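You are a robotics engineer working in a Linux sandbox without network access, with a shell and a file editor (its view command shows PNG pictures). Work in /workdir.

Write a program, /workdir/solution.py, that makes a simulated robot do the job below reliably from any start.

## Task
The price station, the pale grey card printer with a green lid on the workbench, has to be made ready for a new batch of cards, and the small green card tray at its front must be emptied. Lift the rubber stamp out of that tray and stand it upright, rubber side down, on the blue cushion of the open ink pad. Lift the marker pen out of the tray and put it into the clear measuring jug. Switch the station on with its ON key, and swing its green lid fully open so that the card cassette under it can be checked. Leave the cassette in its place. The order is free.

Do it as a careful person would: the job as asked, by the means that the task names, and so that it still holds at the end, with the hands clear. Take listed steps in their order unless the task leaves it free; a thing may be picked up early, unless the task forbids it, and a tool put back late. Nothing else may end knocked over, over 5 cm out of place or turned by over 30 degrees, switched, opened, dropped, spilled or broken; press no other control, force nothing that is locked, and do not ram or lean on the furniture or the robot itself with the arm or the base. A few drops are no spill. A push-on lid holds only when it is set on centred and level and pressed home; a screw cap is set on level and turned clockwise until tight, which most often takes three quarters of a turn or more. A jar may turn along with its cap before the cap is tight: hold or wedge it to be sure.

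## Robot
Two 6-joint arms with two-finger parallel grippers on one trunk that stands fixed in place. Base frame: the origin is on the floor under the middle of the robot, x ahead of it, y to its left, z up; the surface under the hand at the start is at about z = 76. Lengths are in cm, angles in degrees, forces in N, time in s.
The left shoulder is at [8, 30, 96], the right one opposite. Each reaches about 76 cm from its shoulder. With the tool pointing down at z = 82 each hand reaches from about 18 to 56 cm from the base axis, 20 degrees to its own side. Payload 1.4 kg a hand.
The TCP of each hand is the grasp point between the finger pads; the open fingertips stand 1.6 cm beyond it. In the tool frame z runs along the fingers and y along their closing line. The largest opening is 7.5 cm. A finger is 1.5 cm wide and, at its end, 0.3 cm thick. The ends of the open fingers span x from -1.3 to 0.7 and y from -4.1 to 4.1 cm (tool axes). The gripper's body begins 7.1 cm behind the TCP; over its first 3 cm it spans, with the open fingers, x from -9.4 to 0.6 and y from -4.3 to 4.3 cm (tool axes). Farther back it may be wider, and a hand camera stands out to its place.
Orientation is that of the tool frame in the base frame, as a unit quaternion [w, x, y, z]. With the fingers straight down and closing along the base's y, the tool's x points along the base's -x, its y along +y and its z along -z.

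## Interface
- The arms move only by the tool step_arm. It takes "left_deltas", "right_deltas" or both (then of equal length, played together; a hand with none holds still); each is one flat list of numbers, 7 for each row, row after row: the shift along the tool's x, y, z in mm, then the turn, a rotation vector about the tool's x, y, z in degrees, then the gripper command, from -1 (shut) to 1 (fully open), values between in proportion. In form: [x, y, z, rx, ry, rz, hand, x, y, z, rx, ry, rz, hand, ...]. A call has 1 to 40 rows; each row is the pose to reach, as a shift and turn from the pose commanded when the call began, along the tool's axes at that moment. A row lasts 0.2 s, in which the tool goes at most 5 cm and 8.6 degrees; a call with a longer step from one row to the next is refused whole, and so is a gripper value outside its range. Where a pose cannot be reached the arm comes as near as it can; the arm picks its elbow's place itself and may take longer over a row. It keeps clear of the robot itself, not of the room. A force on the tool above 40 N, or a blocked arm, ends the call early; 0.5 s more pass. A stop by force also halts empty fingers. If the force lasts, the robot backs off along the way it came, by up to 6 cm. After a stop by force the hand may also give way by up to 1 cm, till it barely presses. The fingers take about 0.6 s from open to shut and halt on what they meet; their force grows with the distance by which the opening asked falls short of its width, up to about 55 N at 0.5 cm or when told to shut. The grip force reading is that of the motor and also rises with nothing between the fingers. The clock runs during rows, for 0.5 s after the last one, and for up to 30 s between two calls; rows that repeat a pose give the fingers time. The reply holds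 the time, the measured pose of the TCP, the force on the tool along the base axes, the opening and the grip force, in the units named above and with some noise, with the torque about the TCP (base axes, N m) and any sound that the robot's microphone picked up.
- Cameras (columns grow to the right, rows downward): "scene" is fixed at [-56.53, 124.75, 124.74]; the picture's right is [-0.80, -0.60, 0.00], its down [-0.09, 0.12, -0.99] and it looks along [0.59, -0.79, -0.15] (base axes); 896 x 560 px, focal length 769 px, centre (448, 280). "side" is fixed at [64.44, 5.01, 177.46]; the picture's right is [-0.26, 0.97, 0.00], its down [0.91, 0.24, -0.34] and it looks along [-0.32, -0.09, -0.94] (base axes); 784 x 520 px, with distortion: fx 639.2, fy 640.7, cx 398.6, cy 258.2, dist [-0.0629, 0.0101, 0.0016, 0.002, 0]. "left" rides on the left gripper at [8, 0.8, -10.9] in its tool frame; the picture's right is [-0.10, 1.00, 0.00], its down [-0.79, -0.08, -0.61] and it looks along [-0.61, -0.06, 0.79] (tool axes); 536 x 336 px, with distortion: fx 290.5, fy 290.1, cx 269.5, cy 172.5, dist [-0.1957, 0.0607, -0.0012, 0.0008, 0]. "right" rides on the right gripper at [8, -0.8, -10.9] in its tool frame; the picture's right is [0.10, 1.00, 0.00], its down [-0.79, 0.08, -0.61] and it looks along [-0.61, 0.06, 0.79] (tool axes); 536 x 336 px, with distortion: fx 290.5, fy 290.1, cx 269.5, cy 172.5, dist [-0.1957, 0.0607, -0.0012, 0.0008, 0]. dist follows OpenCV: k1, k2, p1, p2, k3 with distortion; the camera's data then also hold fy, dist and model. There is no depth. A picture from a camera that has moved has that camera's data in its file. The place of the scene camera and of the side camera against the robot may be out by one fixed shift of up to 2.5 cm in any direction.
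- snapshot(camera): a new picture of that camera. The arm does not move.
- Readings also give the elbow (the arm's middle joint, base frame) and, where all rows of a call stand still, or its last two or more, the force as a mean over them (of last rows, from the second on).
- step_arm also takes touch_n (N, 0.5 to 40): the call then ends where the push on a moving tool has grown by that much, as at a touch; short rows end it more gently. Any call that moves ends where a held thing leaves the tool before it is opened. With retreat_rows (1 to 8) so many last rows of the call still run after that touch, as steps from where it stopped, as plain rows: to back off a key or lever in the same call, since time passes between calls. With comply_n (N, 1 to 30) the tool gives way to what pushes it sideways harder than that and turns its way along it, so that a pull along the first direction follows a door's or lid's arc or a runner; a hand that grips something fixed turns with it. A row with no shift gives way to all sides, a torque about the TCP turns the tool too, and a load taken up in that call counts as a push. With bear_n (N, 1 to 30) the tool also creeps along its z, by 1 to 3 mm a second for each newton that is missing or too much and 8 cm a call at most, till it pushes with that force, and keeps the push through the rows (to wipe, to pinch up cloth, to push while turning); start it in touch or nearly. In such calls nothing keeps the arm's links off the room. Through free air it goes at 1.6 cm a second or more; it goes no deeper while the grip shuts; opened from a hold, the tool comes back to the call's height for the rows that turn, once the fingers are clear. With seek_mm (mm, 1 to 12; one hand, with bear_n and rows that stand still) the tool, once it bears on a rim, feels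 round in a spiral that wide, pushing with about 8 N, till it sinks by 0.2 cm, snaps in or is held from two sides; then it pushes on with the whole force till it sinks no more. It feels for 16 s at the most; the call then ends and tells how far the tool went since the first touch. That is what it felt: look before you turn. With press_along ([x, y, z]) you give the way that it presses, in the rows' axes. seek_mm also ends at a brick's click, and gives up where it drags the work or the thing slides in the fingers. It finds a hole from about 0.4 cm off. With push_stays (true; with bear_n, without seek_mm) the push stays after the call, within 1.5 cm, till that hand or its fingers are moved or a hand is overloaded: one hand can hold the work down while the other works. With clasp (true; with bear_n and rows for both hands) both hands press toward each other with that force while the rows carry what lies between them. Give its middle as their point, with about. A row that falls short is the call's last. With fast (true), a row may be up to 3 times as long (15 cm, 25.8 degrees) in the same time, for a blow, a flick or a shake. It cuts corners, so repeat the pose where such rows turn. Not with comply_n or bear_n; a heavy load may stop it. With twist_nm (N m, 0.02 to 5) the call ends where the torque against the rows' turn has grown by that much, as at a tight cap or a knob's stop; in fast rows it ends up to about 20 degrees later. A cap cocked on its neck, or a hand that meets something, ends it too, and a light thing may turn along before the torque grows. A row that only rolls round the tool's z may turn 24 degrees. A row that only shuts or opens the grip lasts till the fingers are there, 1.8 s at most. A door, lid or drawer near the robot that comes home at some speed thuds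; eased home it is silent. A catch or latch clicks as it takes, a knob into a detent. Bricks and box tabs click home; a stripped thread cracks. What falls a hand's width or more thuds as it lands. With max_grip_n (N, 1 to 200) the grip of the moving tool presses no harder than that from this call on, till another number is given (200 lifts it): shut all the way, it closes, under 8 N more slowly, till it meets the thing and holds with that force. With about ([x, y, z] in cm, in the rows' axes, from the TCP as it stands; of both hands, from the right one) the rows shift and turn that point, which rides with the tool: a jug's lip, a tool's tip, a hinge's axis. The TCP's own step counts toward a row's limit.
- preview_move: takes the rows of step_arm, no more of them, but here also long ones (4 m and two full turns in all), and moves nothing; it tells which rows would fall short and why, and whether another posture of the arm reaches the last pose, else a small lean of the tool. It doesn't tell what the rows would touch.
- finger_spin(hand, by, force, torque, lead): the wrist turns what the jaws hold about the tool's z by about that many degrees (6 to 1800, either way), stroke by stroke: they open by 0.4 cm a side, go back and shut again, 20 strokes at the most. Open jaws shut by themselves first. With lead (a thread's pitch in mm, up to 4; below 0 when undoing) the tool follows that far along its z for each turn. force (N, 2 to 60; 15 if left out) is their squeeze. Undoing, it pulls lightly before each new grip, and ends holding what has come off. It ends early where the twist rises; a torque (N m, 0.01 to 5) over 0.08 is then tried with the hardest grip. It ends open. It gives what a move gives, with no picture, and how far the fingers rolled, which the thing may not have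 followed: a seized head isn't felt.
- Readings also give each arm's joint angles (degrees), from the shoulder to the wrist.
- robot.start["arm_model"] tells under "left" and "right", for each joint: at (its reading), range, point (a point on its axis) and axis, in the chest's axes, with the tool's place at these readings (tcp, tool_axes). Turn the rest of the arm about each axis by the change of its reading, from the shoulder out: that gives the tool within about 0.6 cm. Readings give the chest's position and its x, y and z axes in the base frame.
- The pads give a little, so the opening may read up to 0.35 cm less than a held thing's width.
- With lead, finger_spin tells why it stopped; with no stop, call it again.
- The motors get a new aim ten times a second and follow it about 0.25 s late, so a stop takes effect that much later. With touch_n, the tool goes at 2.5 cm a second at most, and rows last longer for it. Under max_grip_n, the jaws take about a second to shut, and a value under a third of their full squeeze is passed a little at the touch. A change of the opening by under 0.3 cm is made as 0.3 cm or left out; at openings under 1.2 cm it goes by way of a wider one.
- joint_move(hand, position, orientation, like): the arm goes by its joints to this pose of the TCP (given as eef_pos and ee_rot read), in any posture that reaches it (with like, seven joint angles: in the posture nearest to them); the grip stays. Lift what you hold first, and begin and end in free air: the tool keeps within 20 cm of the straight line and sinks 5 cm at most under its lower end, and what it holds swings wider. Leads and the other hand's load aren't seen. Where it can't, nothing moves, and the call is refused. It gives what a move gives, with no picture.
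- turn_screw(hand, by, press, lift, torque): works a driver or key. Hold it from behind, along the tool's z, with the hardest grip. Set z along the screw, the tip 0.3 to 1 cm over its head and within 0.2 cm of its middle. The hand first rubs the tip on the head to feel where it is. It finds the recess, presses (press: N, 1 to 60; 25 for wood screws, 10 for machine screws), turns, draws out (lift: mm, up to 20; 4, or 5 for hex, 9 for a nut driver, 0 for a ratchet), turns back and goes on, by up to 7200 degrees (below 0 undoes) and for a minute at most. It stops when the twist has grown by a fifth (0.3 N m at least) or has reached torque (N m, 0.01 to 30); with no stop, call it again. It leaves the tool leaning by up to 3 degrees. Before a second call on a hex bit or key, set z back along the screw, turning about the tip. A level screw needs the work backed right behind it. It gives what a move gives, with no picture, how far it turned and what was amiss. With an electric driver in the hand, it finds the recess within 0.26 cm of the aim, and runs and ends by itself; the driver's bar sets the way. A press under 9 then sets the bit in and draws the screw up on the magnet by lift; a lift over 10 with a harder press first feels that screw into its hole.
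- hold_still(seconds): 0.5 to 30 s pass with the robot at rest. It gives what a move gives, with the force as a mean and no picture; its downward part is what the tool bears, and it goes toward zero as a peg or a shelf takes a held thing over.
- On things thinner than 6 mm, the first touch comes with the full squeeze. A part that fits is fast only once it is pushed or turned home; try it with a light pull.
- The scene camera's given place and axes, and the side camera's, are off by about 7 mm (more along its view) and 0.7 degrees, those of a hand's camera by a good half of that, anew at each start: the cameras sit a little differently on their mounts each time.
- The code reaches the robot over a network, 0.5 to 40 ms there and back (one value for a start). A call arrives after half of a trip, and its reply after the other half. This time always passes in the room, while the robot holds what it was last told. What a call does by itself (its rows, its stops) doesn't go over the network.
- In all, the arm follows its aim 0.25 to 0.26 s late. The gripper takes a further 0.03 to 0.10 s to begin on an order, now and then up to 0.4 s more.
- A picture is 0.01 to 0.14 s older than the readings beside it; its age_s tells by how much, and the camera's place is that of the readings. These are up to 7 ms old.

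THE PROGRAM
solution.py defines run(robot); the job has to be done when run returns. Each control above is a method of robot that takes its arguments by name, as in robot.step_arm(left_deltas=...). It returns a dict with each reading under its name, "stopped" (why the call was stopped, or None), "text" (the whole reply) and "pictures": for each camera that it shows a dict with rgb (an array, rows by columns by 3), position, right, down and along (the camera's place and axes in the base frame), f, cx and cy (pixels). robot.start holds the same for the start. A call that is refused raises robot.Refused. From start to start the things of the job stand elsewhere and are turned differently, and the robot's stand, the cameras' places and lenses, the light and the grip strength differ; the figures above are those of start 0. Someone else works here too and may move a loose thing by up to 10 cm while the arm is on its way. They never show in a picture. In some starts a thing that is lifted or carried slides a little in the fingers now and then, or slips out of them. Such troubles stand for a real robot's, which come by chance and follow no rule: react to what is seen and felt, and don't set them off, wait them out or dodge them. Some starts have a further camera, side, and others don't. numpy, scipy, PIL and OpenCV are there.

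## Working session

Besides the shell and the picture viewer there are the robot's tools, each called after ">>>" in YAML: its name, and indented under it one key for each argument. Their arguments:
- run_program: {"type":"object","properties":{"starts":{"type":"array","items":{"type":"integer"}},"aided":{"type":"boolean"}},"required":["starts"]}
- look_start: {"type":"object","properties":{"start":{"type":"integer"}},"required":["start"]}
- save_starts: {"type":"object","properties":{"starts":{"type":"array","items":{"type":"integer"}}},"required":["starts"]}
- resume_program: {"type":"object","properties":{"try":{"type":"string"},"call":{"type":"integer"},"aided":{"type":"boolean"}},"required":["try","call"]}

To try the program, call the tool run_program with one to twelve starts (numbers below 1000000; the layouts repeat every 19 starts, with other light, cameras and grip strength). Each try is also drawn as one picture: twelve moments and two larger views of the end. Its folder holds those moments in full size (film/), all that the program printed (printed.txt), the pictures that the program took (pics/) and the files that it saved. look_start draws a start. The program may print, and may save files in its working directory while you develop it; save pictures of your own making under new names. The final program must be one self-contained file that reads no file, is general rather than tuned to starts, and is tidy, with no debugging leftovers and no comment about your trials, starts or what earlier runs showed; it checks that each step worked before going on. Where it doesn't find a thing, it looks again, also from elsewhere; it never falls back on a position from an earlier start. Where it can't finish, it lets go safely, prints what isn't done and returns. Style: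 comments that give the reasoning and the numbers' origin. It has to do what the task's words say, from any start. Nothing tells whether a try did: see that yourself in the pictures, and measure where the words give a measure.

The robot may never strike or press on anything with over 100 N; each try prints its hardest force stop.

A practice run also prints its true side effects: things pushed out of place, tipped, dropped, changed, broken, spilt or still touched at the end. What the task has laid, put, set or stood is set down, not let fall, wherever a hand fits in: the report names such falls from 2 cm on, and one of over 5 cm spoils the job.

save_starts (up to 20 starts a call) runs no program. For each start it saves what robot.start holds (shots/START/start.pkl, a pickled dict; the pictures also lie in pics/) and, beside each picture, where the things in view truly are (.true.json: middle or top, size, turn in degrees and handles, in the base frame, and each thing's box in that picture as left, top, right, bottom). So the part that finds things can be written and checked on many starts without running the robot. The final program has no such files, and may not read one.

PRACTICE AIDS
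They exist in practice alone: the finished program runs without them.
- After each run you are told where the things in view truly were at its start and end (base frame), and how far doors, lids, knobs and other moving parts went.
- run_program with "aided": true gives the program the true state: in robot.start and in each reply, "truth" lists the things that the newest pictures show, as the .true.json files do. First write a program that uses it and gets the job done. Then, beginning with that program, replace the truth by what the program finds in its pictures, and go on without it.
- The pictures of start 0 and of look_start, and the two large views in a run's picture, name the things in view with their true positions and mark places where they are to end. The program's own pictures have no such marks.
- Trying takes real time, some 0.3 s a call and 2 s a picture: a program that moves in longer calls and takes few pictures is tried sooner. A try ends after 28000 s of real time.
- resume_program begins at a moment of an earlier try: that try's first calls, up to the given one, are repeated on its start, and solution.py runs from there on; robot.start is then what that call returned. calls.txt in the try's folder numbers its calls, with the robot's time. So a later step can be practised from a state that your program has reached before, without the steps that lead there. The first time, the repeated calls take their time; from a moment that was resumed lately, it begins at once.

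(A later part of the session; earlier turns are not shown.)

>>> run_program:
  starts: [5,7,8,9,10,11]

```text
start 5: the program ran to its end; ended at 534 s after 302 calls; force stops 0; side effects: none; picture: runs/014_start5/film.png
truly, at the start (base frame, cm): rubber stamp middle [54.0, -19.5, 82.3], turned 0.0 degrees; pad top [31.1, 13.1, 77.4], turned -75.0 degrees; marker pen middle [51.0, -13.8, 79.3], turned 0.0 degrees; measuring jug middle [58.3, 12.9, 83.2], turned -25.0 degrees; price station power key middle [60.2, -11.0, 88.6], slid to -0.0 (shut 0.0, open 0.2); price station lid middle [67.0, -17.0, 89.7], turned to -0.0 degrees (shut 0.0, open 92.0); ink pad middle [34.6, 14.1, 76.8], turned -75.0 degrees; sponge middle [57.0, 38.0, 77.6]; price station print key middle [60.2, -23.0, 88.6], slid to -0.0 (shut 0.0, open 0.2); returns card middle [60.0, 50.0, 76.0], turned -5.0 degrees; price station middle [64.3, -16.9, 85.2], turned -90.0 degrees; right workbench drawer middle [48.2, -8.5, 63.8], slid to 0.0 (shut 0.0, open 47.5); kitchen scale tare button middle [55.4, 60.5, 77.9], slid to -0.0 (shut 0.0, open 0.2); price station plug middle [82.8, -32.5, 84.8], turned -90.0 degrees; price station cord middle [80.7, -28.1, 77.5]; kitchen scale middle [64.0, 66.0, 76.9], turned -90.0 degrees
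truly, at the end (base frame, cm): rubber stamp middle [30.5, 13.8, 81.3], turned 104.0 degrees; pad top [31.1, 13.1, 77.4], turned -75.0 degrees; marker pen middle [58.3, 13.7, 82.5], turned 174.0 degrees; measuring jug middle [58.3, 12.9, 83.2], turned -25.0 degrees; price station power key middle [62.2, -10.8, 88.6], slid to -0.0 (shut 0.0, open 0.2); price station lid middle [73.8, -17.0, 94.5], turned to 91.7 degrees (shut 0.0, open 92.0); kitchen scale tare button middle [55.4, 60.5, 77.9], slid to -0.0 (shut 0.0, open 0.2); sponge middle [57.0, 38.0, 77.6]
truly, parts that move: price station power key slides from 0 (shut) to 2 (open) mm: -0 at the start, -0 to -0 on the way, -0 at the end; price station lid turns from 0 (shut) to 92 (open) degrees: -0 at the start, -0 to 91.7 on the way, 91.7 at the end; price station print key slides from 0 (shut) to 2 (open) mm: -0 at the start, -0 to -0 on the way, -0 at the end; right workbench drawer slides from 0 (shut) to 475 (open) mm: 0 at the start, 0 to 0 on the way, 0 at the end; kitchen scale tare button slides from 0 (shut) to 2 (open) mm: -0 at the start, -0 to -0 on the way, -0 at the end; middle workbench drawer slides from 0 (shut) to 475 (open) mm: 0 at the start, 0 to 0 on the way, 0 at the end
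Done: the pen is in the jug, the stamp is on the ink pad, the station is on and its lid is open.
presses 4
calls 302 views 46 real s 582 cpu 31

start 7: the program ran to its end; ended at 385 s after 204 calls; force stops 0; side effects: none; picture: runs/014_start7/film.png
truly, at the start (base frame, cm): rubber stamp middle [49.0, -14.5, 82.3], turned 0.0 degrees; pad top [33.0, 22.8, 77.4], turned 31.0 degrees; marker pen middle [46.0, -8.8, 79.3], turned 0.0 degrees; measuring jug middle [51.8, 30.5, 83.2], turned 6.0 degrees; price station power key middle [55.2, -6.0, 88.6], slid to -0.0 (shut 0.0, open 0.2); price station lid middle [62.0, -12.0, 89.7], turned to -0.0 degrees (shut 0.0, open 92.0); ink pad middle [31.1, 25.9, 76.8], turned 31.0 degrees; price station print key middle [55.2, -18.0, 88.6], slid to -0.0 (shut 0.0, open 0.2); sponge middle [52.0, 43.0, 77.6]; price station middle [59.3, -11.9, 85.2], turned -90.0 degrees; returns card middle [55.0, 55.0, 76.0], turned -5.0 degrees; price station plug middle [77.8, -27.5, 84.8], turned -90.0 degrees; price station cord middle [75.7, -23.1, 77.5]; kitchen scale tare button middle [50.4, 65.5, 77.9], slid to -0.0 (shut 0.0, open 0.2); cleaning cloth middle [78.9, 15.6, 76.1], its own corners [[66.4, 28.7, 76.1], [65.5, 5.0, 76.3], [89.8, 3.6, 76.1], [90.7, 27.3, 76.2]], 100% lying open
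truly, at the end (base frame, cm): rubber stamp middle [32.2, 24.1, 81.3], turned 41.0 degrees; pad top [33.0, 22.8, 77.4], turned 31.0 degrees; marker pen middle [50.5, 30.1, 81.9], turned -37.0 degrees; measuring jug middle [51.7, 30.5, 83.2], turned 6.0 degrees; price station power key middle [55.2, -6.0, 88.6], slid to -0.0 (shut 0.0, open 0.2); price station lid middle [67.0, -12.0, 94.5], turned to 92.0 degrees (shut 0.0, open 92.0); kitchen scale tare button middle [50.4, 65.5, 77.9], slid to -0.0 (shut 0.0, open 0.2); sponge middle [52.0, 43.0, 77.6]; ink pad middle [31.1, 25.9, 76.8], turned 31.0 degrees; returns card middle [55.0, 55.0, 76.0], turned -5.0 degrees
truly, parts that move: price station power key slides from 0 (shut) to 2 (open) mm: -0 at the start, -0 to -0 on the way, -0 at the end; price station lid turns from 0 (shut) to 92 (open) degrees: -0 at the start, -0 to 92 on the way, 92 at the end; price station print key slides from 0 (shut) to 2 (open) mm: -0 at the start, -0 to -0 on the way, -0 at the end; kitchen scale tare button slides from 0 (shut) to 2 (open) mm: -0 at the start, -0 to -0 on the way, -0 at the end
Done: the pen is in the jug, the stamp is on the ink pad, the station is on and its lid is open.
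presses 1
calls 204 views 36 real s 412 cpu 24

start 8: the program ran to its end; ended at 591 s after 301 calls; force stops 0; side effects: none; picture: runs/014_start8/film.png
truly, at the start (base frame, cm): rubber stamp middle [54.0, -14.5, 82.3], turned 0.0 degrees; pad top [32.3, 19.6, 77.4], turned -136.0 degrees; marker pen middle [51.0, -8.8, 79.3], turned 0.0 degrees; measuring jug middle [64.0, 23.5, 83.2], turned 87.0 degrees; price station power key middle [60.2, -6.0, 88.6], slid to -0.0 (shut 0.0, open 0.2); price station lid middle [67.0, -12.0, 89.7], turned to -0.0 degrees (shut 0.0, open 92.0); ink pad middle [34.8, 17.0, 76.8], turned -136.0 degrees; price station print key middle [60.2, -18.0, 88.6], slid to -0.0 (shut 0.0, open 0.2); sponge middle [57.0, 43.0, 77.6]; returns card middle [60.0, 55.0, 76.0], turned -5.0 degrees; price station middle [64.3, -11.9, 85.2], turned -90.0 degrees; kitchen scale tare button middle [55.4, 65.5, 77.9], slid to -0.0 (shut 0.0, open 0.2); price station plug middle [82.8, -27.5, 84.8], turned -90.0 degrees; price station cord middle [80.7, -23.1, 77.5]
truly, at the end (base frame, cm): rubber stamp middle [32.3, 19.8, 81.3], turned 44.0 degrees; pad top [32.3, 19.6, 77.4], turned -136.0 degrees; marker pen middle [64.2, 22.1, 81.9], turned -7.0 degrees; measuring jug middle [64.0, 23.5, 83.2], turned 87.0 degrees; price station power key middle [61.3, -5.8, 88.6], slid to -0.0 (shut 0.0, open 0.2); price station lid middle [72.9, -12.0, 94.5], turned to 92.0 degrees (shut 0.0, open 92.0); kitchen scale tare button middle [55.4, 65.5, 77.9], slid to -0.0 (shut 0.0, open 0.2); sponge middle [57.0, 43.0, 77.6]
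truly, parts that move: price station power key slides from 0 (shut) to 2 (open) mm: -0 at the start, -0 to -0 on the way, -0 at the end; price station lid turns from 0 (shut) to 92 (open) degrees: -0 at the start, -0 to 92 on the way, 92 at the end; price station print key slides from 0 (shut) to 2 (open) mm: -0 at the start, -0 to -0 on the way, -0 at the end; kitchen scale tare button slides from 0 (shut) to 2 (open) mm: -0 at the start, -0 to -0 on the way, -0 at the end; right workbench drawer slides from 0 (shut) to 475 (open) mm: 0 at the start, 0 to 0 on the way, 0 at the end; middle workbench drawer slides from 0 (shut) to 475 (open) mm: 0 at the start, 0 to 0 on the way, 0 at the end
   [call 64 step_arm stopped: stopped in row 6 (right hand): the held thing left the tool; the commanded pose is now the measured one]
Looking again: the right arm was stopped: stopped in row 6 (right hand): the held thing left the tool; the commanded pose is now the measured one.
   [call 89 step_arm stopped: stopped in row 6 (right hand): the held thing left the tool; the commanded pose is now the measured one]
Looking again: the right arm was stopped: stopped in row 6 (right hand): the held thing left the tool; the commanded pose is now the measured one.
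   [call 144 step_arm stopped: stopped in row 4 (left hand): the held thing left the tool; the commanded pose is now the measured one]
Looking again: the left arm was stopped: stopped in row 4 (left hand): the held thing left the tool; the commanded pose is now the measured one.
Done: the pen is in the jug, the stamp is on the ink pad, the station is on and its lid is open.
presses 1
calls 301 views 50 real s 629 cpu 43

start 9: the program ran to its end; ended at 407 s after 212 calls; force stops 0; side effects: none; picture: runs/014_start9/film.png
truly, at the start (base frame, cm): rubber stamp middle [49.0, -19.5, 82.3], turned 0.0 degrees; pad top [29.9, 25.0, 77.4], turned -180.0 degrees; marker pen middle [46.0, -13.8, 79.3], turned 0.0 degrees; measuring jug middle [52.8, 11.6, 83.2], turned -2.0 degrees; price station power key middle [55.2, -11.0, 88.6], slid to -0.0 (shut 0.0, open 0.2); price station lid middle [62.0, -17.0, 89.7], turned to -0.0 degrees (shut 0.0, open 92.0); ink pad middle [29.9, 21.4, 76.8], turned -180.0 degrees; price station print key middle [55.2, -23.0, 88.6], slid to -0.0 (shut 0.0, open 0.2); sponge middle [52.0, 38.0, 77.6]; price station middle [59.3, -16.9, 85.2], turned -90.0 degrees; returns card middle [55.0, 50.0, 76.0], turned -5.0 degrees; kitchen scale tare button middle [50.4, 60.5, 77.9], slid to -0.0 (shut 0.0, open 0.2); price station plug middle [77.8, -32.5, 84.8], turned -90.0 degrees; price station cord middle [75.7, -28.1, 77.5]; kitchen scale middle [59.0, 66.0, 76.9], turned -90.0 degrees
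truly, at the end (base frame, cm): rubber stamp middle [29.1, 26.1, 81.3], turned 12.0 degrees; pad top [29.9, 25.0, 77.4], turned -180.0 degrees; marker pen middle [51.6, 11.6, 81.9], turned 179.0 degrees; measuring jug middle [52.8, 11.7, 83.2], turned -2.0 degrees; price station power key middle [55.3, -11.0, 88.6], slid to -0.0 (shut 0.0, open 0.2); price station lid middle [67.0, -17.0, 94.5], turned to 92.0 degrees (shut 0.0, open 92.0); kitchen scale tare button middle [50.4, 60.5, 77.9], slid to -0.0 (shut 0.0, open 0.2); ink pad middle [29.9, 21.4, 76.8], turned -180.0 degrees; sponge middle [52.0, 38.0, 77.6]; returns card middle [55.0, 50.0, 76.0], turned -5.0 degrees
truly, parts that move: price station power key slides from 0 (shut) to 2 (open) mm: -0 at the start, -0 to -0 on the way, -0 at the end; price station lid turns from 0 (shut) to 92 (open) degrees: -0 at the start, -0 to 92 on the way, 92 at the end; price station print key slides from 0 (shut) to 2 (open) mm: -0 at the start, -0 to -0 on the way, -0 at the end; kitchen scale tare button slides from 0 (shut) to 2 (open) mm: -0 at the start, -0 to -0 on the way, -0 at the end
Done: the pen is in the jug, the stamp is on the ink pad, the station is on and its lid is open.
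presses 2
calls 212 views 39 real s 429 cpu 26

start 10: the program ran to its end; ended at 419 s after 215 calls; force stops 0; side effects: none; picture: runs/014_start10/film.png
truly, at the start (base frame, cm): rubber stamp middle [49.0, -19.5, 82.3], turned 0.0 degrees; pad top [37.4, 19.5, 77.4], turned 98.0 degrees; marker pen middle [46.0, -13.8, 79.3], turned 0.0 degrees; measuring jug middle [53.8, 19.0, 83.2], turned -67.0 degrees; price station power key middle [55.2, -11.0, 88.6], slid to -0.0 (shut 0.0, open 0.2); price station lid middle [62.0, -17.0, 89.7], turned to -0.0 degrees (shut 0.0, open 92.0); ink pad middle [33.8, 19.0, 76.8], turned 98.0 degrees; price station print key middle [55.2, -23.0, 88.6], slid to -0.0 (shut 0.0, open 0.2); sponge middle [52.0, 38.0, 77.6]; price station middle [59.3, -16.9, 85.2], turned -90.0 degrees; returns card middle [55.0, 50.0, 76.0], turned -5.0 degrees; kitchen scale tare button middle [50.4, 60.5, 77.9], slid to -0.0 (shut 0.0, open 0.2); price station plug middle [77.8, -32.5, 84.8], turned -90.0 degrees; price station cord middle [75.7, -28.1, 77.5]; kitchen scale middle [59.0, 66.0, 76.9], turned -90.0 degrees
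truly, at the end (base frame, cm): rubber stamp middle [37.2, 20.1, 81.3], turned 97.0 degrees; pad top [37.4, 19.5, 77.4], turned 98.0 degrees; marker pen middle [53.6, 20.3, 81.9], turned 151.0 degrees; measuring jug middle [53.8, 18.9, 83.2], turned -67.0 degrees; price station power key middle [55.2, -11.0, 88.6], slid to -0.0 (shut 0.0, open 0.2); price station lid middle [67.0, -17.0, 94.5], turned to 92.0 degrees (shut 0.0, open 92.0); kitchen scale tare button middle [50.4, 60.5, 77.9], slid to -0.0 (shut 0.0, open 0.2); sponge middle [52.0, 38.0, 77.6]; returns card middle [55.0, 50.0, 76.0], turned -5.0 degrees; ink pad middle [33.8, 19.0, 76.8], turned 98.0 degrees; kitchen scale middle [59.0, 66.0, 76.9], turned -90.0 degrees
truly, parts that move: price station power key slides from 0 (shut) to 2 (open) mm: -0 at the start, -0 to -0 on the way, -0 at the end; price station lid turns from 0 (shut) to 92 (open) degrees: -0 at the start, -0 to 92 on the way, 92 at the end; price station print key slides from 0 (shut) to 2 (open) mm: -0 at the start, -0 to -0 on the way, -0 at the end; kitchen scale tare button slides from 0 (shut) to 2 (open) mm: -0 at the start, -0 to -0 on the way, -0 at the end; right workbench drawer slides from 0 (shut) to 475 (open) mm: 0 at the start, 0 to 0 on the way, 0 at the end
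   [call 65 step_arm stopped: stopped in row 7 (right hand): the held thing left the tool; the commanded pose is now the measured one]
Looking again: the right arm was stopped: stopped in row 7 (right hand): the held thing left the tool; the commanded pose is now the measured one.
   [call 84 step_arm stopped: stopped in row 4 (left hand): the held thing left the tool; the commanded pose is now the measured one]
Looking again: the left arm was stopped: stopped in row 4 (left hand): the held thing left the tool; the commanded pose is now the measured one.
Done: the pen is in the jug, the stamp is on the ink pad, the station is on and its lid is open.
presses 1
calls 215 views 37 real s 443 cpu 27

start 11: the program ran to its end; ended at 417 s after 217 calls; force stops 0; side effects: none; picture: runs/014_start11/film.png
truly, at the start (base frame, cm): rubber stamp middle [44.0, -19.5, 82.3], turned 0.0 degrees; pad top [29.2, 5.5, 77.4], turned 150.0 degrees; marker pen middle [41.0, -13.8, 79.3], turned 0.0 degrees; measuring jug middle [51.5, 5.2, 83.2], turned -112.0 degrees; price station power key middle [50.2, -11.0, 88.6], slid to -0.0 (shut 0.0, open 0.2); price station lid middle [57.0, -17.0, 89.7], turned to -0.0 degrees (shut 0.0, open 92.0); price station print key middle [50.2, -23.0, 88.6], slid to -0.0 (shut 0.0, open 0.2); sponge middle [47.0, 38.0, 77.6]; card cassette middle [58.0, -17.0, 87.5], turned -90.0 degrees; price station middle [54.3, -16.9, 85.2], turned -90.0 degrees; returns card middle [50.0, 50.0, 76.0], turned -5.0 degrees; ink pad middle [27.4, 2.4, 76.8], turned 150.0 degrees; price station plug middle [72.8, -32.5, 84.8], turned -90.0 degrees; price station cord middle [70.7, -28.1, 77.5]; kitchen scale middle [54.0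, 66.0, 76.9], turned -90.0 degrees; cleaning cloth middle [73.9, 10.6, 76.1], its own corners [[61.4, 23.7, 76.1], [60.5, 0.0, 76.3], [84.8, -1.4, 76.1], [85.7, 22.3, 76.2]], 100% lying open
truly, at the end (base frame, cm): rubber stamp middle [28.3, 5.1, 81.3], turned 149.0 degrees; pad top [29.2, 5.5, 77.4], turned 150.0 degrees; marker pen middle [51.5, 7.8, 81.6], turned -119.0 degrees; measuring jug middle [51.4, 5.4, 83.2], turned -110.0 degrees; price station power key middle [50.3, -11.0, 88.6], slid to -0.0 (shut 0.0, open 0.2); price station lid middle [62.1, -17.0, 94.5], turned to 92.0 degrees (shut 0.0, open 92.0); returns card middle [50.0, 50.0, 76.0], turned -5.0 degrees
truly, parts that move: price station power key slides from 0 (shut) to 2 (open) mm: -0 at the start, -0 to -0 on the way, -0 at the end; price station lid turns from 0 (shut) to 92 (open) degrees: -0 at the start, -0 to 92 on the way, 92 at the end; price station print key slides from 0 (shut) to 2 (open) mm: -0 at the start, -0 to -0 on the way, -0 at the end; kitchen scale tare button slides from 0 (shut) to 2 (open) mm: -0 at the start, -0 to -0 on the way, -0 at the end
Done: the pen is in the jug, the stamp is on the ink pad, the station is on and its lid is open.
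presses 1
calls 217 views 39 real s 455 cpu 28
```

```bash
cd /workdir && cat runs/014_start5/trace.txt; echo; cat runs/014_start8/trace.txt; cat dev/calls.py
```

```text
35 calibrated 60.9 -16.1 76.0 1.7 -0.3 0.6 -0.7 1.0 2.1 -2.0 | 0.9 -2.1 1.7 -3.5 0.3 4.2
38 spot rubber stamp v7 True 54.8 -18.5 78.5 2.4 0.4
42 spot ink pad v8 True 31.2 14.0 77.5 106.3 0.0
46 spot marker pen v9 True 51.5 -12.8 79.5 2.1 0.1
46 spot measuring jug v9 True 56.7 14.8 76.1 0.0 0.1
46 arrived marker pen False -5.2 -27.6 3.4
58 plan marker pen 0.74 right -2.9 0.0 1.0 46.0 -6.0 76.8 18.0
63 spot marker pen v13 True 51.5 -12.9 79.7 1.9 0.5
67 took marker pen 1.58
70 load -3.0 -0.0 0.6 -0.5 160.6 0.2 1.58
77 lowered 46.0 -6.0 76.8 0
80 spot marker pen v15 True 46.5 -5.8 76.9 18.4 0.2
80 spot measuring jug v15 False False
84 spot measuring jug v16 True 57.2 14.6 75.9 0.0 0.1
84 arrived marker pen False -10.7 -20.4 1.0
84 plan marker pen 0.69 left -5.5 0.0 0.9 None
88 spot marker pen v17 True 46.0 -6.0 77.0 17.8 0.2
92 took marker pen 1.58
96 spot measuring jug v18 False False
99 spot measuring jug v19 True 57.3 14.8 76.0 -0.0 0.2
102 load -5.3 -0.0 0.8 172.2 -0.3 51.3 1.58
111 lowered 57.2 14.8 83.3 0
114 spot marker pen v21 False False
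117 spot marker pen v22 True 58.6 14.5 82.2 174.8 59.2
117 spot measuring jug v22 True 57.2 14.4 76.0 -0.0 0.2
117 arrived marker pen True 1.4 0.1 6.3
121 spot rubber stamp v23 True 54.8 -18.4 78.4 2.6 0.7
121 spot ink pad v23 False False
125 spot ink pad v24 True 31.1 13.8 77.4 106.5 0.1
125 arrived rubber stamp False -37.6 -13.6 1.1
125 plan rubber stamp 0.95 right -0.5 0.0 6.0 None
130 spot rubber stamp v25 True 54.7 -18.7 78.6 1.5 0.4
134 took rubber stamp 3.04
137 spot ink pad v26 False False
140 spot ink pad v27 True 31.0 14.1 77.3 105.8 0.4
143 load -0.8 0.0 5.9 1.0 147.9 -0.1 3.04
151 lowered 31.0 14.1 77.3 0.0
155 spot rubber stamp v29 True 30.8 14.3 77.0 104.6 0.4
155 spot ink pad v29 True 31.1 13.8 77.5 106.4 0.2
155 arrived rubber stamp True 0.5 0.1 -0.5
160 station v30 61.6 -16.0 76.7 1.9
160 on False 0
167 station v31 61.7 -15.9 76.8 2.0
167 on False 1
175 station v32 61.8 -15.8 76.8 1.9
175 on False 2
183 station v33 61.9 -15.9 76.9 1.9
183 on False 3
190 station v34 62.2 -16.0 77.0 1.7
190 on True 4
193 station v35 61.8 -16.0 77.5 1.5
193 lid False
197 station v36 61.6 -15.9 76.1 0.9
217 raised
220 station v37 62.9 -15.9 76.2 0.5
220 lid False
224 station v38 62.8 -16.0 76.6 -0.1
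240 raised
243 station v39 62.9 -15.9 76.2 0.4
243 lid False
247 station v40 62.8 -16.0 76.6 0.0
267 raised
270 station v41 62.9 -16.0 76.2 0.4
270 lid False
274 station v42 62.8 -16.0 76.6 -0.1
291 raised
294 station v43 62.9 -15.9 76.3 0.4
294 lid True
298 spot marker pen v44 True 58.6 14.6 82.2 175.8 59.1
298 spot measuring jug v44 True 57.1 14.6 75.9 -0.0 0.2
298 arrived marker pen True 1.5 0.0 6.3
301 spot rubber stamp v45 True 30.9 14.2 77.0 104.4 0.7
301 spot ink pad v45 True 31.1 13.8 77.5 106.5 0.2
301 arrived rubber stamp True 0.5 0.1 -0.5
Done: the pen is in the jug, the stamp is on the ink pad, the station is on and its lid is open.

32 calibrated 60.3 -12.0 75.8 0.3 1.1 0.6 -1.1 -0.0 2.3 -3.3 | -0.4 0.5 -0.4 0.4 -0.2 0.7
35 spot rubber stamp v6 True 54.1 -14.3 78.0 1.2 0.8
39 spot ink pad v7 True 32.3 19.8 77.5 44.1 0.0
43 spot marker pen v8 True 50.9 -8.6 79.1 1.0 0.0
43 spot measuring jug v8 True 63.7 22.5 76.0 -0.0 0.0
43 arrived marker pen False -12.8 -31.1 3.1
55 plan marker pen 0.68 right -2.9 0.0 1.0 46.0 -6.0 76.8 72.0
60 spot marker pen v12 True 50.9 -8.5 79.2 0.5 0.3
   [call 64 step_arm stopped: stopped in row 6 (right hand): the held thing left the tool; the commanded pose is now the measured one]
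Looking again: the right arm was stopped: stopped in row 6 (right hand): the held thing left the tool; the commanded pose is now the measured one.
68 spot marker pen v13 True 48.5 -9.2 78.8 -0.0 15.4
68 spot measuring jug v13 True 64.1 22.5 76.0 -0.0 0.1
68 arrived marker pen False -15.6 -31.7 2.7
80 plan marker pen 0.70 right -2.9 0.0 1.0 46.0 -6.0 76.8 72.0
85 spot marker pen v17 True 48.6 -8.9 78.6 -0.3 15.2
   [call 89 step_arm stopped: stopped in row 6 (right hand): the held thing left the tool; the commanded pose is now the measured one]
Looking again: the right arm was stopped: stopped in row 6 (right hand): the held thing left the tool; the commanded pose is now the measured one.
93 spot marker pen v18 True 48.1 -9.6 78.7 -1.3 16.1
93 spot measuring jug v18 True 64.1 22.5 76.0 -0.0 0.1
93 arrived marker pen False -16.0 -32.1 2.6
105 plan marker pen 0.71 right 0.2 0.0 1.0 43.0 -9.0 76.8 72.0
110 spot marker pen v22 True 48.2 -9.4 78.5 -1.0 15.0
115 took marker pen 1.6
118 load 0.1 -0.0 0.8 0.4 164.6 -0.3 1.6
124 lowered 43.0 -9.0 76.8 0
127 spot marker pen v24 True 43.2 -8.8 76.8 71.5 0.3
127 spot measuring jug v24 False False
131 spot measuring jug v25 True 64.2 21.9 76.0 -0.0 0.2
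131 arrived marker pen False -21.1 -30.7 0.9
131 plan marker pen 0.70 left 5.5 0.0 0.9 None
135 spot marker pen v26 True 43.3 -9.3 76.6 71.1 0.4
143 took marker pen 1.96
   [call 144 step_arm stopped: stopped in row 4 (left hand): the held thing left the tool; the commanded pose is now the measured one]
Looking again: the left arm was stopped: stopped in row 4 (left hand): the held thing left the tool; the commanded pose is now the measured one.
149 spot marker pen v27 True 43.7 -8.3 76.9 66.9 0.5
149 spot measuring jug v27 False False
153 spot measuring jug v28 True 64.3 22.0 75.9 -0.0 0.4
153 arrived marker pen False -20.6 -30.3 1.1
153 plan marker pen 0.69 left 5.5 0.0 0.9 None
157 spot marker pen v29 True 43.9 -8.7 76.7 66.3 0.6
165 took marker pen 1.94
168 spot measuring jug v30 False False
171 spot measuring jug v31 True 64.1 22.6 76.0 -0.0 0.3
174 load 5.5 -0.0 1.3 -0.1 -147.5 0.1 1.92
184 lowered 64.0 22.6 83.3 0
187 spot marker pen v33 True 64.3 22.3 81.8 -6.7 45.1
187 spot measuring jug v33 True 64.1 22.0 75.9 0.0 0.5
187 arrived marker pen True 0.1 0.3 6.0
191 spot rubber stamp v34 True 54.1 -14.2 77.9 1.6 0.9
191 spot ink pad v34 False False
195 spot ink pad v35 True 32.5 19.8 77.4 44.1 0.2
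195 arrived rubber stamp False -8.1 -39.5 0.5
195 plan rubber stamp 0.95 right -0.5 0.0 6.0 None
200 spot rubber stamp v36 True 54.1 -14.4 78.1 0.5 0.5
208 took rubber stamp 3.02
211 spot ink pad v37 False False
214 spot ink pad v38 True 32.2 20.0 77.6 44.3 0.5
217 load -0.7 0.0 5.8 0.3 148.3 1.5 3.02
227 lowered 32.2 20.0 77.6 0.0
232 spot rubber stamp v40 True 32.8 19.9 77.0 44.2 0.5
232 spot ink pad v40 True 32.4 19.8 77.5 43.8 0.6
232 arrived rubber stamp True 0.4 -0.3 -0.5
237 station v41 60.3 -12.0 75.9 0.5
237 on False 0
243 station v42 60.4 -12.1 75.9 0.3
243 on True 1
246 station v43 60.4 -12.2 75.9 0.0
246 lid False
250 station v44 60.2 -12.0 76.0 -0.9
266 raised
269 station v45 60.5 -12.1 75.9 -0.2
269 lid False
273 station v46 60.8 -11.7 75.7 -0.0
290 raised
293 station v47 61.4 -12.0 75.8 -0.7
293 lid True
297 spot marker pen v48 True 64.4 22.2 81.8 -6.8 45.2
297 spot measuring jug v48 True 64.1 21.9 75.9 0.0 0.4
297 arrived marker pen True 0.3 0.3 5.9
300 spot rubber stamp v49 True 33.0 19.8 76.8 44.2 1.2
300 spot ink pad v49 True 32.4 19.8 77.5 43.8 0.7
300 arrived rubber stamp True 0.4 -0.4 -0.7
Done: the pen is in the jug, the stamp is on the ink pad, the station is on and its lid is open.
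from rp import *
d=sys.argv[1]; a,z=int(sys.argv[2]),int(sys.argv[3])
L=pickle.load(open(f'/workdir/runs/{d}/log.pkl','rb')); b,V=load(d)
for n,k,kw,r in L['calls']:
    if a<=n<=z:
        hs=[h for h in('left','right') if h+'_deltas' in kw] or sys.argv[4:5] or ['right']; h=hs[0]
        arm=getattr(b,h); arm.note(r); arm.errors=L['errors'][h]; P=b.station.inverse@arm.pose
        rows=np.array(kw.get(h+'_deltas',[0]*7)).reshape(-1,7)
        print(n,k[:4],h[0],len(rows),'t%.1f'%r['clock'],'tcp',P.p,'tip',P((0.65,0,1.6)),'tilt%.0f'%np.degrees(np.arcsin(-P.R[2,0])),'F',r[h+'_ft_force'],'w',arm.opening,'q',arm.readings.round(0),r['stopped'] or '',' '.join(l for l in r['text'].split('\n') if 'heard' in l or 'reach' in l)[:90])
```

View /workdir/runs/014_start5/film.png

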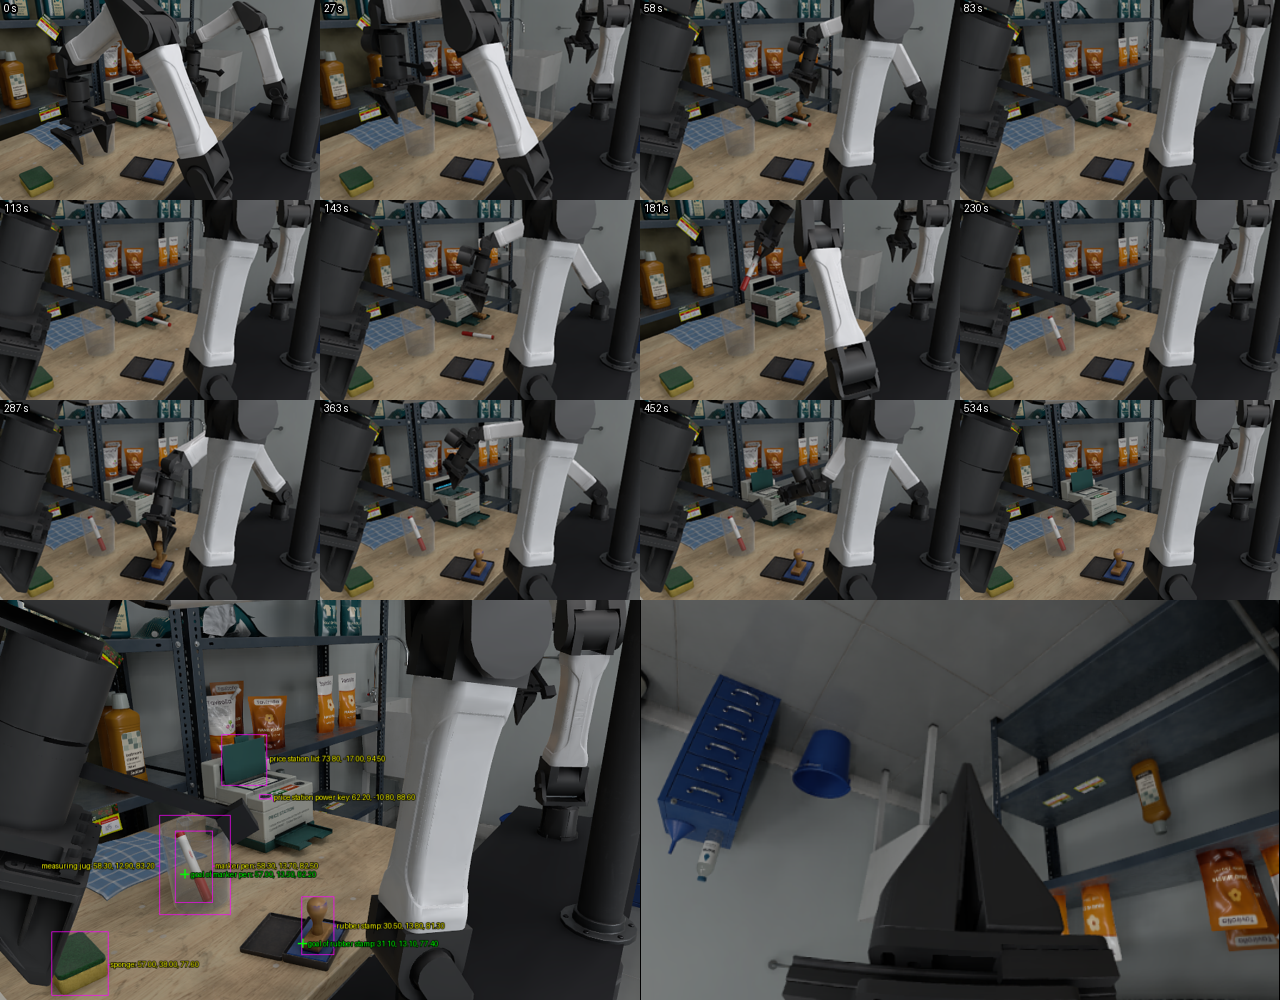

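```bash
cd /workdir/dev && python3 calls.py 014_start5 157 243; echo; python3 calls.py 014_start5 270 294
```

```text
157 step r 28 t319.9 tcp [-2.47  5.61 17.66] tip [-2.09  5.69 15.97] tilt35 F [5.9, 2.0, 2.4] w 6.53 q [20. 54. 41. 54. 95.  4.]  
158 step r 2 t323.8 tcp [-2.44  5.49 17.29] tip [-2.06  5.57 15.61] tilt35 F [3.0, 1.4, 1.0] w 0.0 q [20. 54. 42. 54. 95.  4.]  
159 hold r 1 t324.8 tcp [-2.45  5.49 17.28] tip [-2.07  5.57 15.6 ] tilt35 F [3.5, 1.2, 1.0] w 0.0 q [20. 54. 42. 54. 95.  4.]  
161 step r 2 t326.6 tcp [-1.71  5.85 18.3 ] tip [-1.32  5.94 16.62] tilt36 F [5.6, 2.1, 2.3] w 0.0 q [20. 57. 34. 57. 95.  4.]  
162 step r 3 t327.7 tcp [-2.33  5.66 16.23] tip [-1.99  5.71 14.53] tilt34 F [-4.7, -2.8, -2.0] w 0.0 q [20. 57. 39. 55. 95.  3.]  
163 step r 3 t328.8 tcp [-1.72  5.91 17.11] tip [-1.34  5.98 15.42] tilt35 F [-1.6, -0.9, -1.0] w 0.0 q [20. 58. 36. 56. 95.  3.]  
164 step r 19 t333.1 tcp [-1.44  6.03 18.2 ] tip [-1.03  6.11 16.52] tilt36 F [6.6, 2.7, 2.7] w 0.0 q [20. 58. 34. 56. 95.  3.]  heard: click
165 step r 2 t334.1 tcp [-2.26  5.78 17.22] tip [-1.91  5.84 15.53] tilt34 F [0.5, -0.5, -0.8] w 0.0 q [20. 57. 36. 57. 95.  3.]  
166 hold r 1 t335.1 tcp [-2.26  5.77 17.24] tip [-1.91  5.84 15.55] tilt34 F [0.6, -1.6, -0.7] w 0.0 q [20. 57. 36. 57. 95.  3.]  
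168 step r 2 t336.3 tcp [-1.68  6.   18.42] tip [-1.3   6.08 16.74] tilt35 F [11.7, 4.0, 3.4] w 0.0 q [20. 59. 30. 60. 95.  3.]  
169 step r 3 t337.4 tcp [-2.46  5.76 16.26] tip [-2.13  5.82 14.57] tilt33 F [-1.9, -0.5, -2.1] w 0.0 q [20. 57. 39. 55. 95.  3.]  
170 step r 3 t338.5 tcp [-1.4   6.15 18.08] tip [-1.    6.24 16.4 ] tilt36 F [7.0, 2.3, 1.7] w 0.0 q [20. 59. 31. 58. 95.  3.]  
171 step r 2 t339.4 tcp [-1.76  6.06 17.33] tip [-1.36  6.15 15.65] tilt36 F [-8.7, -3.8, -2.5] w 0.0 q [20. 56. 38. 54. 95.  3.]  
172 step r 19 t343.8 tcp [-2.06  6.04 16.65] tip [-1.75  6.1  14.96] tilt33 F [12.7, 4.8, 1.7] w 0.0 q [20. 62. 27. 62. 95.  3.]  heard: click
173 step r 2 t344.8 tcp [-1.59  6.26 19.07] tip [-1.16  6.36 17.4 ] tilt37 F [8.4, 2.6, 1.9] w 0.0 q [20. 57. 33. 57. 95.  3.]  
174 hold r 1 t345.8 tcp [-1.63  6.23 19.01] tip [-1.21  6.33 17.34] tilt37 F [-0.5, -1.3, -0.7] w 0.0 q [20. 57. 33. 57. 95.  3.]  
176 step r 2 t346.9 tcp [-1.5   6.25 18.88] tip [-1.09  6.34 17.2 ] tilt36 F [3.2, 1.6, 2.5] w 0.0 q [20. 59. 30. 59. 95.  3.]  
177 step r 3 t348.0 tcp [-1.79  6.01 16.92] tip [-1.43  6.08 15.23] tilt34 F [5.6, 2.7, 0.8] w 0.0 q [20. 59. 33. 58. 95.  3.]  
178 step r 2 t348.9 tcp [-1.69  6.11 17.06] tip [-1.33  6.18 15.37] tilt35 F [0.5, -0.2, 0.2] w 0.0 q [20. 59. 33. 58. 95.  3.]  
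179 step r 2 t349.8 tcp [-1.75  6.01 17.17] tip [-1.37  6.09 15.48] tilt35 F [-6.0, -2.9, -3.3] w 0.0 q [20. 58. 35. 56. 95.  3.]  
180 step r 18 t353.9 tcp [-1.79  6.04 16.72] tip [-1.48  6.09 15.02] tilt33 F [10.9, 4.6, 1.9] w 0.0 q [20. 63. 26. 63. 95.  3.]  heard: click
181 step r 2 t354.9 tcp [-1.35  6.14 19.84] tip [-0.88  6.25 18.18] tilt38 F [-10.9, -3.6, -4.6] w 0.0 q [20. 56. 34. 56. 95.  3.]  
182 hold r 1 t355.9 tcp [-1.35  6.14 19.89] tip [-0.88  6.25 18.23] tilt38 F [-10.6, -4.0, -4.6] w 0.0 q [20. 56. 34. 56. 95.  3.]  
184 step r 2 t357.0 tcp [-1.95  5.93 16.99] tip [-1.62  5.99 15.3 ] tilt33 F [-0.2, -0.7, -0.4] w 0.0 q [20. 62. 27. 62. 95.  3.]  
185 step r 2 t357.9 tcp [-1.34  6.06 17.75] tip [-0.94  6.14 16.07] tilt36 F [-4.5, -2.1, -1.7] w 0.0 q [20. 59. 31. 58. 95.  3.]  
186 step r 2 t358.8 tcp [-1.6   5.93 17.22] tip [-1.21  6.01 15.54] tilt35 F [-8.1, -1.8, -4.6] w 0.0 q [20. 58. 36. 55. 95.  3.]  
187 step r 18 t362.9 tcp [-1.75  5.95 17.21] tip [-1.41  6.01 15.52] tilt34 F [13.2, 5.4, 1.6] w 0.0 q [20. 61. 29. 61. 95.  3.]  heard: click
188 step r 2 t363.9 tcp [-1.55  5.92 18.77] tip [-1.15  6.01 17.09] tilt36 F [6.8, 1.7, 1.2] w 0.0 q [20. 60. 28. 61. 95.  3.]  
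189 hold r 1 t364.9 tcp [-1.54  5.92 18.75] tip [-1.15  6.01 17.07] tilt36 F [4.9, 2.4, 1.3] w 0.0 q [20. 60. 28. 61. 95.  3.]  
191 step r 6 t366.8 tcp [-8.21 -2.69 26.55] tip [-7.81 -2.61 24.87] tilt36 F [-2.0, 1.0, -4.3] w 0.0 q [12. 32. 59. 58. 90. -4.]  
192 hold r 1 t367.8 tcp [-8.43 -2.77 26.52] tip [-8.04 -2.68 24.84] tilt35 F [-6.1, -1.3, -4.9] w 0.0 q [12. 32. 59. 58. 90. -4.]  
194 step r 2 t369.0 tcp [-8.33 -2.7  26.81] tip [-7.93 -2.6  25.13] tilt36 F [-5.1, 0.0, -3.6] w 0.0 q [12. 32. 58. 58. 90. -4.]  
195 step r 20 t373.6 tcp [-3.96 -0.12 17.67] tip [-2.44 -0.73 17.12] tilt1 F [-0.2, -0.1, 1.0] w 0.0 q [ 25.  32. 113. -30. 112. -85.]  
196 hold r 1 t374.6 tcp [-3.97 -0.12 17.66] tip [-2.45 -0.73 17.11] tilt1 F [0.5, -0.5, 1.1] w 0.0 q [ 25.  32. 113. -30. 112. -85.]  
198 step r 6 t377.1 tcp [-3.    0.2  13.64] tip [-1.48 -0.44 13.1 ] tilt0 F [-3.5, -1.5, 2.9] w 0.0 q [ 25.  40. 111. -36. 113. -85.]  
199 step r 2 t378.0 tcp [-2.87  0.23 13.63] tip [-1.35 -0.41 13.1 ] tilt-0 F [-4.8, -1.6, 2.1] w 0.0 q [ 25.  41. 111. -36. 113. -85.]  
200 step r 2 t378.9 tcp [-2.81  0.19 13.64] tip [-1.3  -0.45 13.1 ] tilt0 F [-3.7, -1.4, 3.5] w 0.0 q [ 25.  41. 110. -36. 113. -85.]  
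201 step r 2 t379.8 tcp [-2.73  0.16 13.61] tip [-1.22 -0.48 13.07] tilt-0 F [-4.4, -1.4, 1.3] w 0.0 q [ 25.  41. 110. -36. 113. -85.]  
202 step r 2 t380.8 tcp [-2.75  0.2  13.61] tip [-1.24 -0.44 13.07] tilt-0 F [-3.7, -1.3, 2.2] w 0.0 q [ 25.  41. 110. -36. 113. -85.]  
203 step r 4 t382.1 tcp [-2.49  0.3  13.56] tip [-0.96 -0.34 13.06] tilt1 F [-4.9, -1.9, 4.7] w 0.0 q [ 25.  42. 110. -39. 113. -85.]  
204 step r 6 t383.8 tcp [-0.8   0.82 13.57] tip [ 0.74  0.2  13.08] tilt0 F [-6.2, 0.3, 5.8] w 0.0 q [ 24.  45. 105. -37. 112. -86.]  
205 step r 2 t384.7 tcp [-0.26  0.85 14.37] tip [ 1.28  0.23 13.9 ] tilt1 F [-4.0, 0.3, 2.6] w 1.49 q [ 24.  44. 104. -36. 112. -86.]  
206 step r 2 t385.6 tcp [ 0.04  0.87 15.08] tip [ 1.59  0.25 14.63] tilt0 F [-3.6, 1.0, 3.0] w 2.94 q [ 24.  44. 103. -36. 112. -87.]  
207 step r 2 t386.6 tcp [ 0.35  0.86 15.82] tip [ 1.89  0.23 15.37] tilt0 F [-3.9, 0.8, 2.1] w 4.52 q [ 24.  44. 102. -34. 112. -87.]  
208 step r 2 t389.3 tcp [-0.1   0.62 14.22] tip [ 1.4  -0.01 13.66] tilt0 F [-3.5, 0.5, 2.7] w 0.0 q [ 24.  44. 102. -30. 112. -86.]  
209 step r 4 t390.6 tcp [ 0.79  0.49 13.82] tip [ 2.26 -0.16 13.19] tilt-1 F [-11.5, -0.5, 2.9] w 0.0 q [ 23.  45.  97. -23. 111. -86.]  
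210 step r 4 t391.9 tcp [ 2.73 -0.49 15.95] tip [ 4.23 -1.13 15.4 ] tilt1 F [-5.4, -0.8, 0.7] w 0.0 q [ 21.  45.  95. -25. 110. -86.]  
211 step r 11 t394.6 tcp [ 8.87  0.48 22.48] tip [10.4  -0.15 21.98] tilt1 F [-13.1, -5.0, 0.4] w 0.0 q [ 20.  51.  69.  -8. 108. -88.]  
212 step r 2 t395.5 tcp [ 9.02  0.43 22.63] tip [10.55 -0.19 22.13] tilt1 F [-8.1, -2.7, 0.1] w 0.0 q [ 20.  51.  68.  -7. 108. -88.]  
213 step r 2 t396.5 tcp [ 9.04  0.43 22.58] tip [10.57 -0.19 22.08] tilt0 F [-7.5, -2.4, 0.0] w 0.0 q [ 20.  52.  68.  -7. 108. -88.]  
214 step r 2 t397.4 tcp [ 9.02  0.46 22.53] tip [10.55 -0.16 22.03] tilt0 F [-7.5, -2.1, 0.0] w 0.0 q [ 20.  52.  68.  -7. 108. -88.]  
215 step r 2 t398.3 tcp [ 9.02  0.47 22.53] tip [10.56 -0.15 22.03] tilt0 F [-6.4, -2.3, -0.1] w 0.0 q [ 20.  52.  68.  -7. 108. -88.]  
216 step r 2 t399.2 tcp [ 9.02  0.47 22.53] tip [10.56 -0.15 22.03] tilt0 F [-6.7, -2.5, -0.3] w 0.0 q [ 20.  52.  68.  -7. 108. -88.]  
217 step r 10 t401.7 tcp [ 0.31  0.23 21.52] tip [ 1.84 -0.39 21.  ] tilt-0 F [5.3, 1.1, -1.8] w 0.0 q [ 23.  35.  98. -19. 111. -87.]  
218 step r 18 t406.0 tcp [-9.15 -2.55 25.53] tip [-8.77 -2.47 23.85] tilt35 F [-0.4, 0.0, -2.0] w 0.0 q [13. 30. 64. 55. 90. -4.]  
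219 hold r 1 t407.0 tcp [-9.14 -2.55 25.54] tip [-8.76 -2.47 23.86] tilt35 F [0.8, 1.3, -2.3] w 0.0 q [13. 30. 64. 55. 90. -4.]  
221 step r 2 t408.2 tcp [-9.14 -2.55 25.56] tip [-8.76 -2.47 23.88] tilt35 F [-0.2, 1.5, -1.9] w 0.0 q [13. 30. 64. 55. 90. -4.]  
222 step r 20 t412.9 tcp [-2.76  0.21 17.15] tip [-1.25 -0.44 16.63] tilt1 F [0.5, -0.5, 1.4] w 0.0 q [ 25.  36. 109. -31. 113. -84.]  
223 hold r 1 t413.9 tcp [-2.76  0.21 17.15] tip [-1.25 -0.44 16.63] tilt1 F [0.4, -1.1, 1.7] w 0.0 q [ 25.  36. 109. -31. 113. -84.]  
225 step r 5 t415.4 tcp [-2.1   0.19 13.71] tip [-0.6  -0.46 13.16] tilt-0 F [-2.5, -1.2, 2.3] w 0.0 q [ 24.  42. 108. -33. 114. -85.]  
226 step r 2 t416.4 tcp [-1.55  0.01 14.05] tip [-0.05 -0.66 13.52] tilt-0 F [-3.6, -1.5, 1.2] w 0.0 q [ 24.  42. 106. -33. 113. -85.]  
227 step r 4 t417.7 tcp [-1.41  0.05 13.66] tip [ 0.09 -0.62 13.13] tilt0 F [-3.3, -0.6, 3.1] w 0.0 q [ 24.  43. 107. -35. 113. -85.]  
228 step r 6 t419.4 tcp [ 0.84  0.23 13.67] tip [ 2.36 -0.43 13.16] tilt0 F [-6.6, -1.3, 4.4] w 0.0 q [ 23.  46. 100. -33. 112. -86.]  
229 step r 2 t420.3 tcp [ 1.34  0.28 14.47] tip [ 2.86 -0.38 13.98] tilt1 F [-2.6, 0.4, 0.5] w 1.49 q [ 23.  46.  99. -32. 112. -86.]  
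230 step r 2 t421.2 tcp [ 1.61  0.23 15.17] tip [ 3.13 -0.43 14.69] tilt0 F [-2.9, -0.6, 0.3] w 2.97 q [ 23.  46.  98. -32. 112. -86.]  
231 step r 2 t422.1 tcp [ 1.96  0.21 15.88] tip [ 3.48 -0.45 15.4 ] tilt0 F [-2.4, 0.6, 0.4] w 4.46 q [ 23.  45.  97. -29. 112. -86.]  
232 step r 2 t424.8 tcp [ 1.71 -0.05 14.9 ] tip [ 3.2  -0.71 14.35] tilt-0 F [-0.1, 0.3, -0.5] w 0.1 q [ 22.  45.  97. -27. 111. -86.]  
233 step r 4 t426.2 tcp [ 3.12 -0.02 16.66] tip [ 4.62 -0.68 16.12] tilt0 F [-3.4, 0.0, 0.4] w 0.1 q [ 22.  46.  92. -23. 111. -86.]  
234 step r 11 t428.9 tcp [ 9.8   0.01 21.44] tip [11.3  -0.66 20.89] tilt-0 F [-7.7, -2.3, -0.8] w 0.1 q [ 19.  55.  63.  -2. 109. -87.]  
235 step r 2 t429.8 tcp [10.31  0.08 21.6 ] tip [11.81 -0.59 21.06] tilt-0 F [-13.9, -3.9, -0.9] w 0.1 q [ 19.  56.  60.  -1. 109. -87.]  
236 step r 2 t430.7 tcp [10.33  0.09 21.7 ] tip [11.82 -0.58 21.15] tilt-0 F [-7.9, -1.7, 0.2] w 0.1 q [ 19.  56.  60.  -1. 109. -87.]  
237 step r 2 t431.6 tcp [10.31  0.07 21.7 ] tip [11.81 -0.6  21.15] tilt-0 F [-5.2, -1.8, 0.9] w 0.1 q [ 19.  56.  60.  -1. 109. -87.]  
238 step r 2 t432.6 tcp [10.33  0.02 21.72] tip [11.82 -0.66 21.17] tilt-0 F [-1.5, 0.1, 0.0] w 0.1 q [ 19.  56.  60.  -1. 109. -87.]  
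239 step r 2 t433.5 tcp [10.31  0.02 21.71] tip [11.8  -0.66 21.16] tilt-0 F [1.2, 1.3, 0.7] w 0.1 q [ 19.  56.  60.  -1. 109. -87.]  
240 step r 11 t436.2 tcp [ 1.5  -0.25 20.31] tip [ 2.98 -0.92 19.72] tilt-1 F [6.0, 1.6, 0.0] w 0.1 q [ 22.  38.  93. -14. 112. -86.]  
241 step r 18 t440.4 tcp [-8.02 -2.49 26.41] tip [-7.64 -2.41 24.73] tilt35 F [-0.8, -0.5, -1.8] w 0.1 q [12. 33. 58. 58. 90. -4.]  
242 hold r 1 t441.4 tcp [-8.02 -2.5  26.42] tip [-7.64 -2.42 24.74] tilt35 F [0.7, 0.4, -1.2] w 0.1 q [12. 33. 58. 58. 90. -4.]  

271 step r 2 t480.2 tcp [-7.97 -2.62 26.31] tip [-7.58 -2.54 24.63] tilt36 F [3.3, 1.2, 0.3] w 0.1 q [12. 32. 58. 58. 90. -4.]  
272 step r 20 t484.8 tcp [-2.88  0.09 16.85] tip [-1.37 -0.55 16.31] tilt1 F [0.4, -0.1, 2.3] w 0.1 q [ 25.  36. 110. -30. 113. -84.]  
273 hold r 1 t485.8 tcp [-2.89  0.09 16.85] tip [-1.38 -0.56 16.31] tilt1 F [-0.2, -0.5, 2.4] w 0.1 q [ 25.  36. 110. -30. 113. -84.]  
275 step r 5 t487.4 tcp [-1.98  0.22 13.81] tip [-0.48 -0.44 13.27] tilt-0 F [-3.9, -1.4, 2.2] w 0.1 q [ 24.  42. 108. -33. 113. -85.]  
276 step r 2 t488.3 tcp [-1.58  0.02 14.02] tip [-0.08 -0.65 13.48] tilt-0 F [-4.2, -1.3, 1.5] w 0.1 q [ 24.  42. 107. -33. 113. -85.]  
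277 step r 4 t489.6 tcp [-1.39  0.06 13.78] tip [ 0.12 -0.6  13.26] tilt0 F [-5.1, -1.6, 3.4] w 0.07 q [ 24.  43. 107. -35. 113. -85.]  
278 step r 6 t491.3 tcp [ 0.66  0.34 13.83] tip [ 2.17 -0.31 13.32] tilt0 F [-6.1, -1.7, 3.0] w 0.07 q [ 23.  46. 101. -33. 112. -86.]  
279 step r 2 t492.2 tcp [ 1.07  0.4  14.49] tip [ 2.59 -0.25 13.99] tilt1 F [-1.9, 0.0, 0.1] w 1.49 q [ 23.  46. 100. -33. 112. -86.]  
280 step r 2 t493.1 tcp [ 1.41  0.41 15.16] tip [ 2.93 -0.25 14.68] tilt0 F [-2.4, 0.8, 0.3] w 2.94 q [ 23.  46.  98. -31. 112. -86.]  
281 step r 2 t494.1 tcp [ 1.73  0.41 15.84] tip [ 3.25 -0.25 15.36] tilt0 F [-4.5, -1.8, 1.8] w 4.42 q [ 23.  45.  98. -30. 112. -86.]  
282 step r 2 t497.0 tcp [ 1.5   0.26 14.86] tip [ 3.   -0.4  14.31] tilt0 F [0.4, 1.7, 1.6] w 0.0 q [ 23.  45.  97. -27. 112. -86.]  
283 step r 4 t498.3 tcp [ 3.14 -0.18 16.67] tip [ 4.63 -0.85 16.12] tilt0 F [-7.5, -1.9, -0.5] w 0.0 q [ 22.  46.  92. -22. 111. -86.]  
284 step r 2 t499.2 tcp [ 3.36  0.   16.75] tip [ 4.86 -0.66 16.21] tilt0 F [-4.6, -0.5, 0.9] w 0.0 q [ 22.  46.  91. -22. 111. -86.]  
285 step r 10 t501.7 tcp [ 9.88  0.01 21.63] tip [11.38 -0.65 21.1 ] tilt0 F [-5.7, -2.1, 0.1] w 0.0 q [ 19.  55.  63.  -3. 108. -87.]  
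286 step r 2 t502.7 tcp [10.34  0.03 21.55] tip [11.85 -0.62 21.01] tilt0 F [-7.0, -0.9, 0.5] w 0.0 q [ 19.  56.  61.  -2. 108. -87.]  
287 step r 2 t503.6 tcp [10.31  0.02 21.55] tip [11.82 -0.64 21.02] tilt0 F [-2.8, -0.8, 0.9] w 0.0 q [ 19.  56.  61.  -2. 108. -87.]  
288 step r 2 t504.5 tcp [10.3   0.02 21.55] tip [11.81 -0.64 21.02] tilt0 F [0.0, 0.1, 0.2] w 0.0 q [ 19.  56.  61.  -2. 108. -87.]  
289 step r 2 t505.4 tcp [10.3   0.01 21.54] tip [11.81 -0.65 21.01] tilt0 F [-0.3, 0.7, 0.1] w 0.0 q [ 19.  56.  61.  -2. 108. -87.]  
290 step r 2 t506.3 tcp [10.23  0.06 21.38] tip [11.73 -0.6  20.84] tilt-0 F [0.9, 0.6, 0.5] w 0.0 q [ 19.  56.  61.  -2. 108. -87.]  
291 step r 11 t509.1 tcp [ 1.29 -0.15 20.16] tip [ 2.78 -0.81 19.58] tilt-1 F [4.7, 2.3, -0.7] w 0.0 q [ 22.  38.  95. -16. 111. -86.]  
292 step r 18 t513.3 tcp [-7.96 -2.53 26.11] tip [-7.57 -2.45 24.42] tilt35 F [2.6, 0.7, -0.4] w 0.0 q [12. 32. 58. 57. 90. -4.]  
293 hold r 1 t514.3 tcp [-7.97 -2.54 26.13] tip [-7.58 -2.46 24.44] tilt35 F [-0.3, 1.3, -1.2] w 0.0 q [12. 32. 58. 58. 90. -4.]  
```

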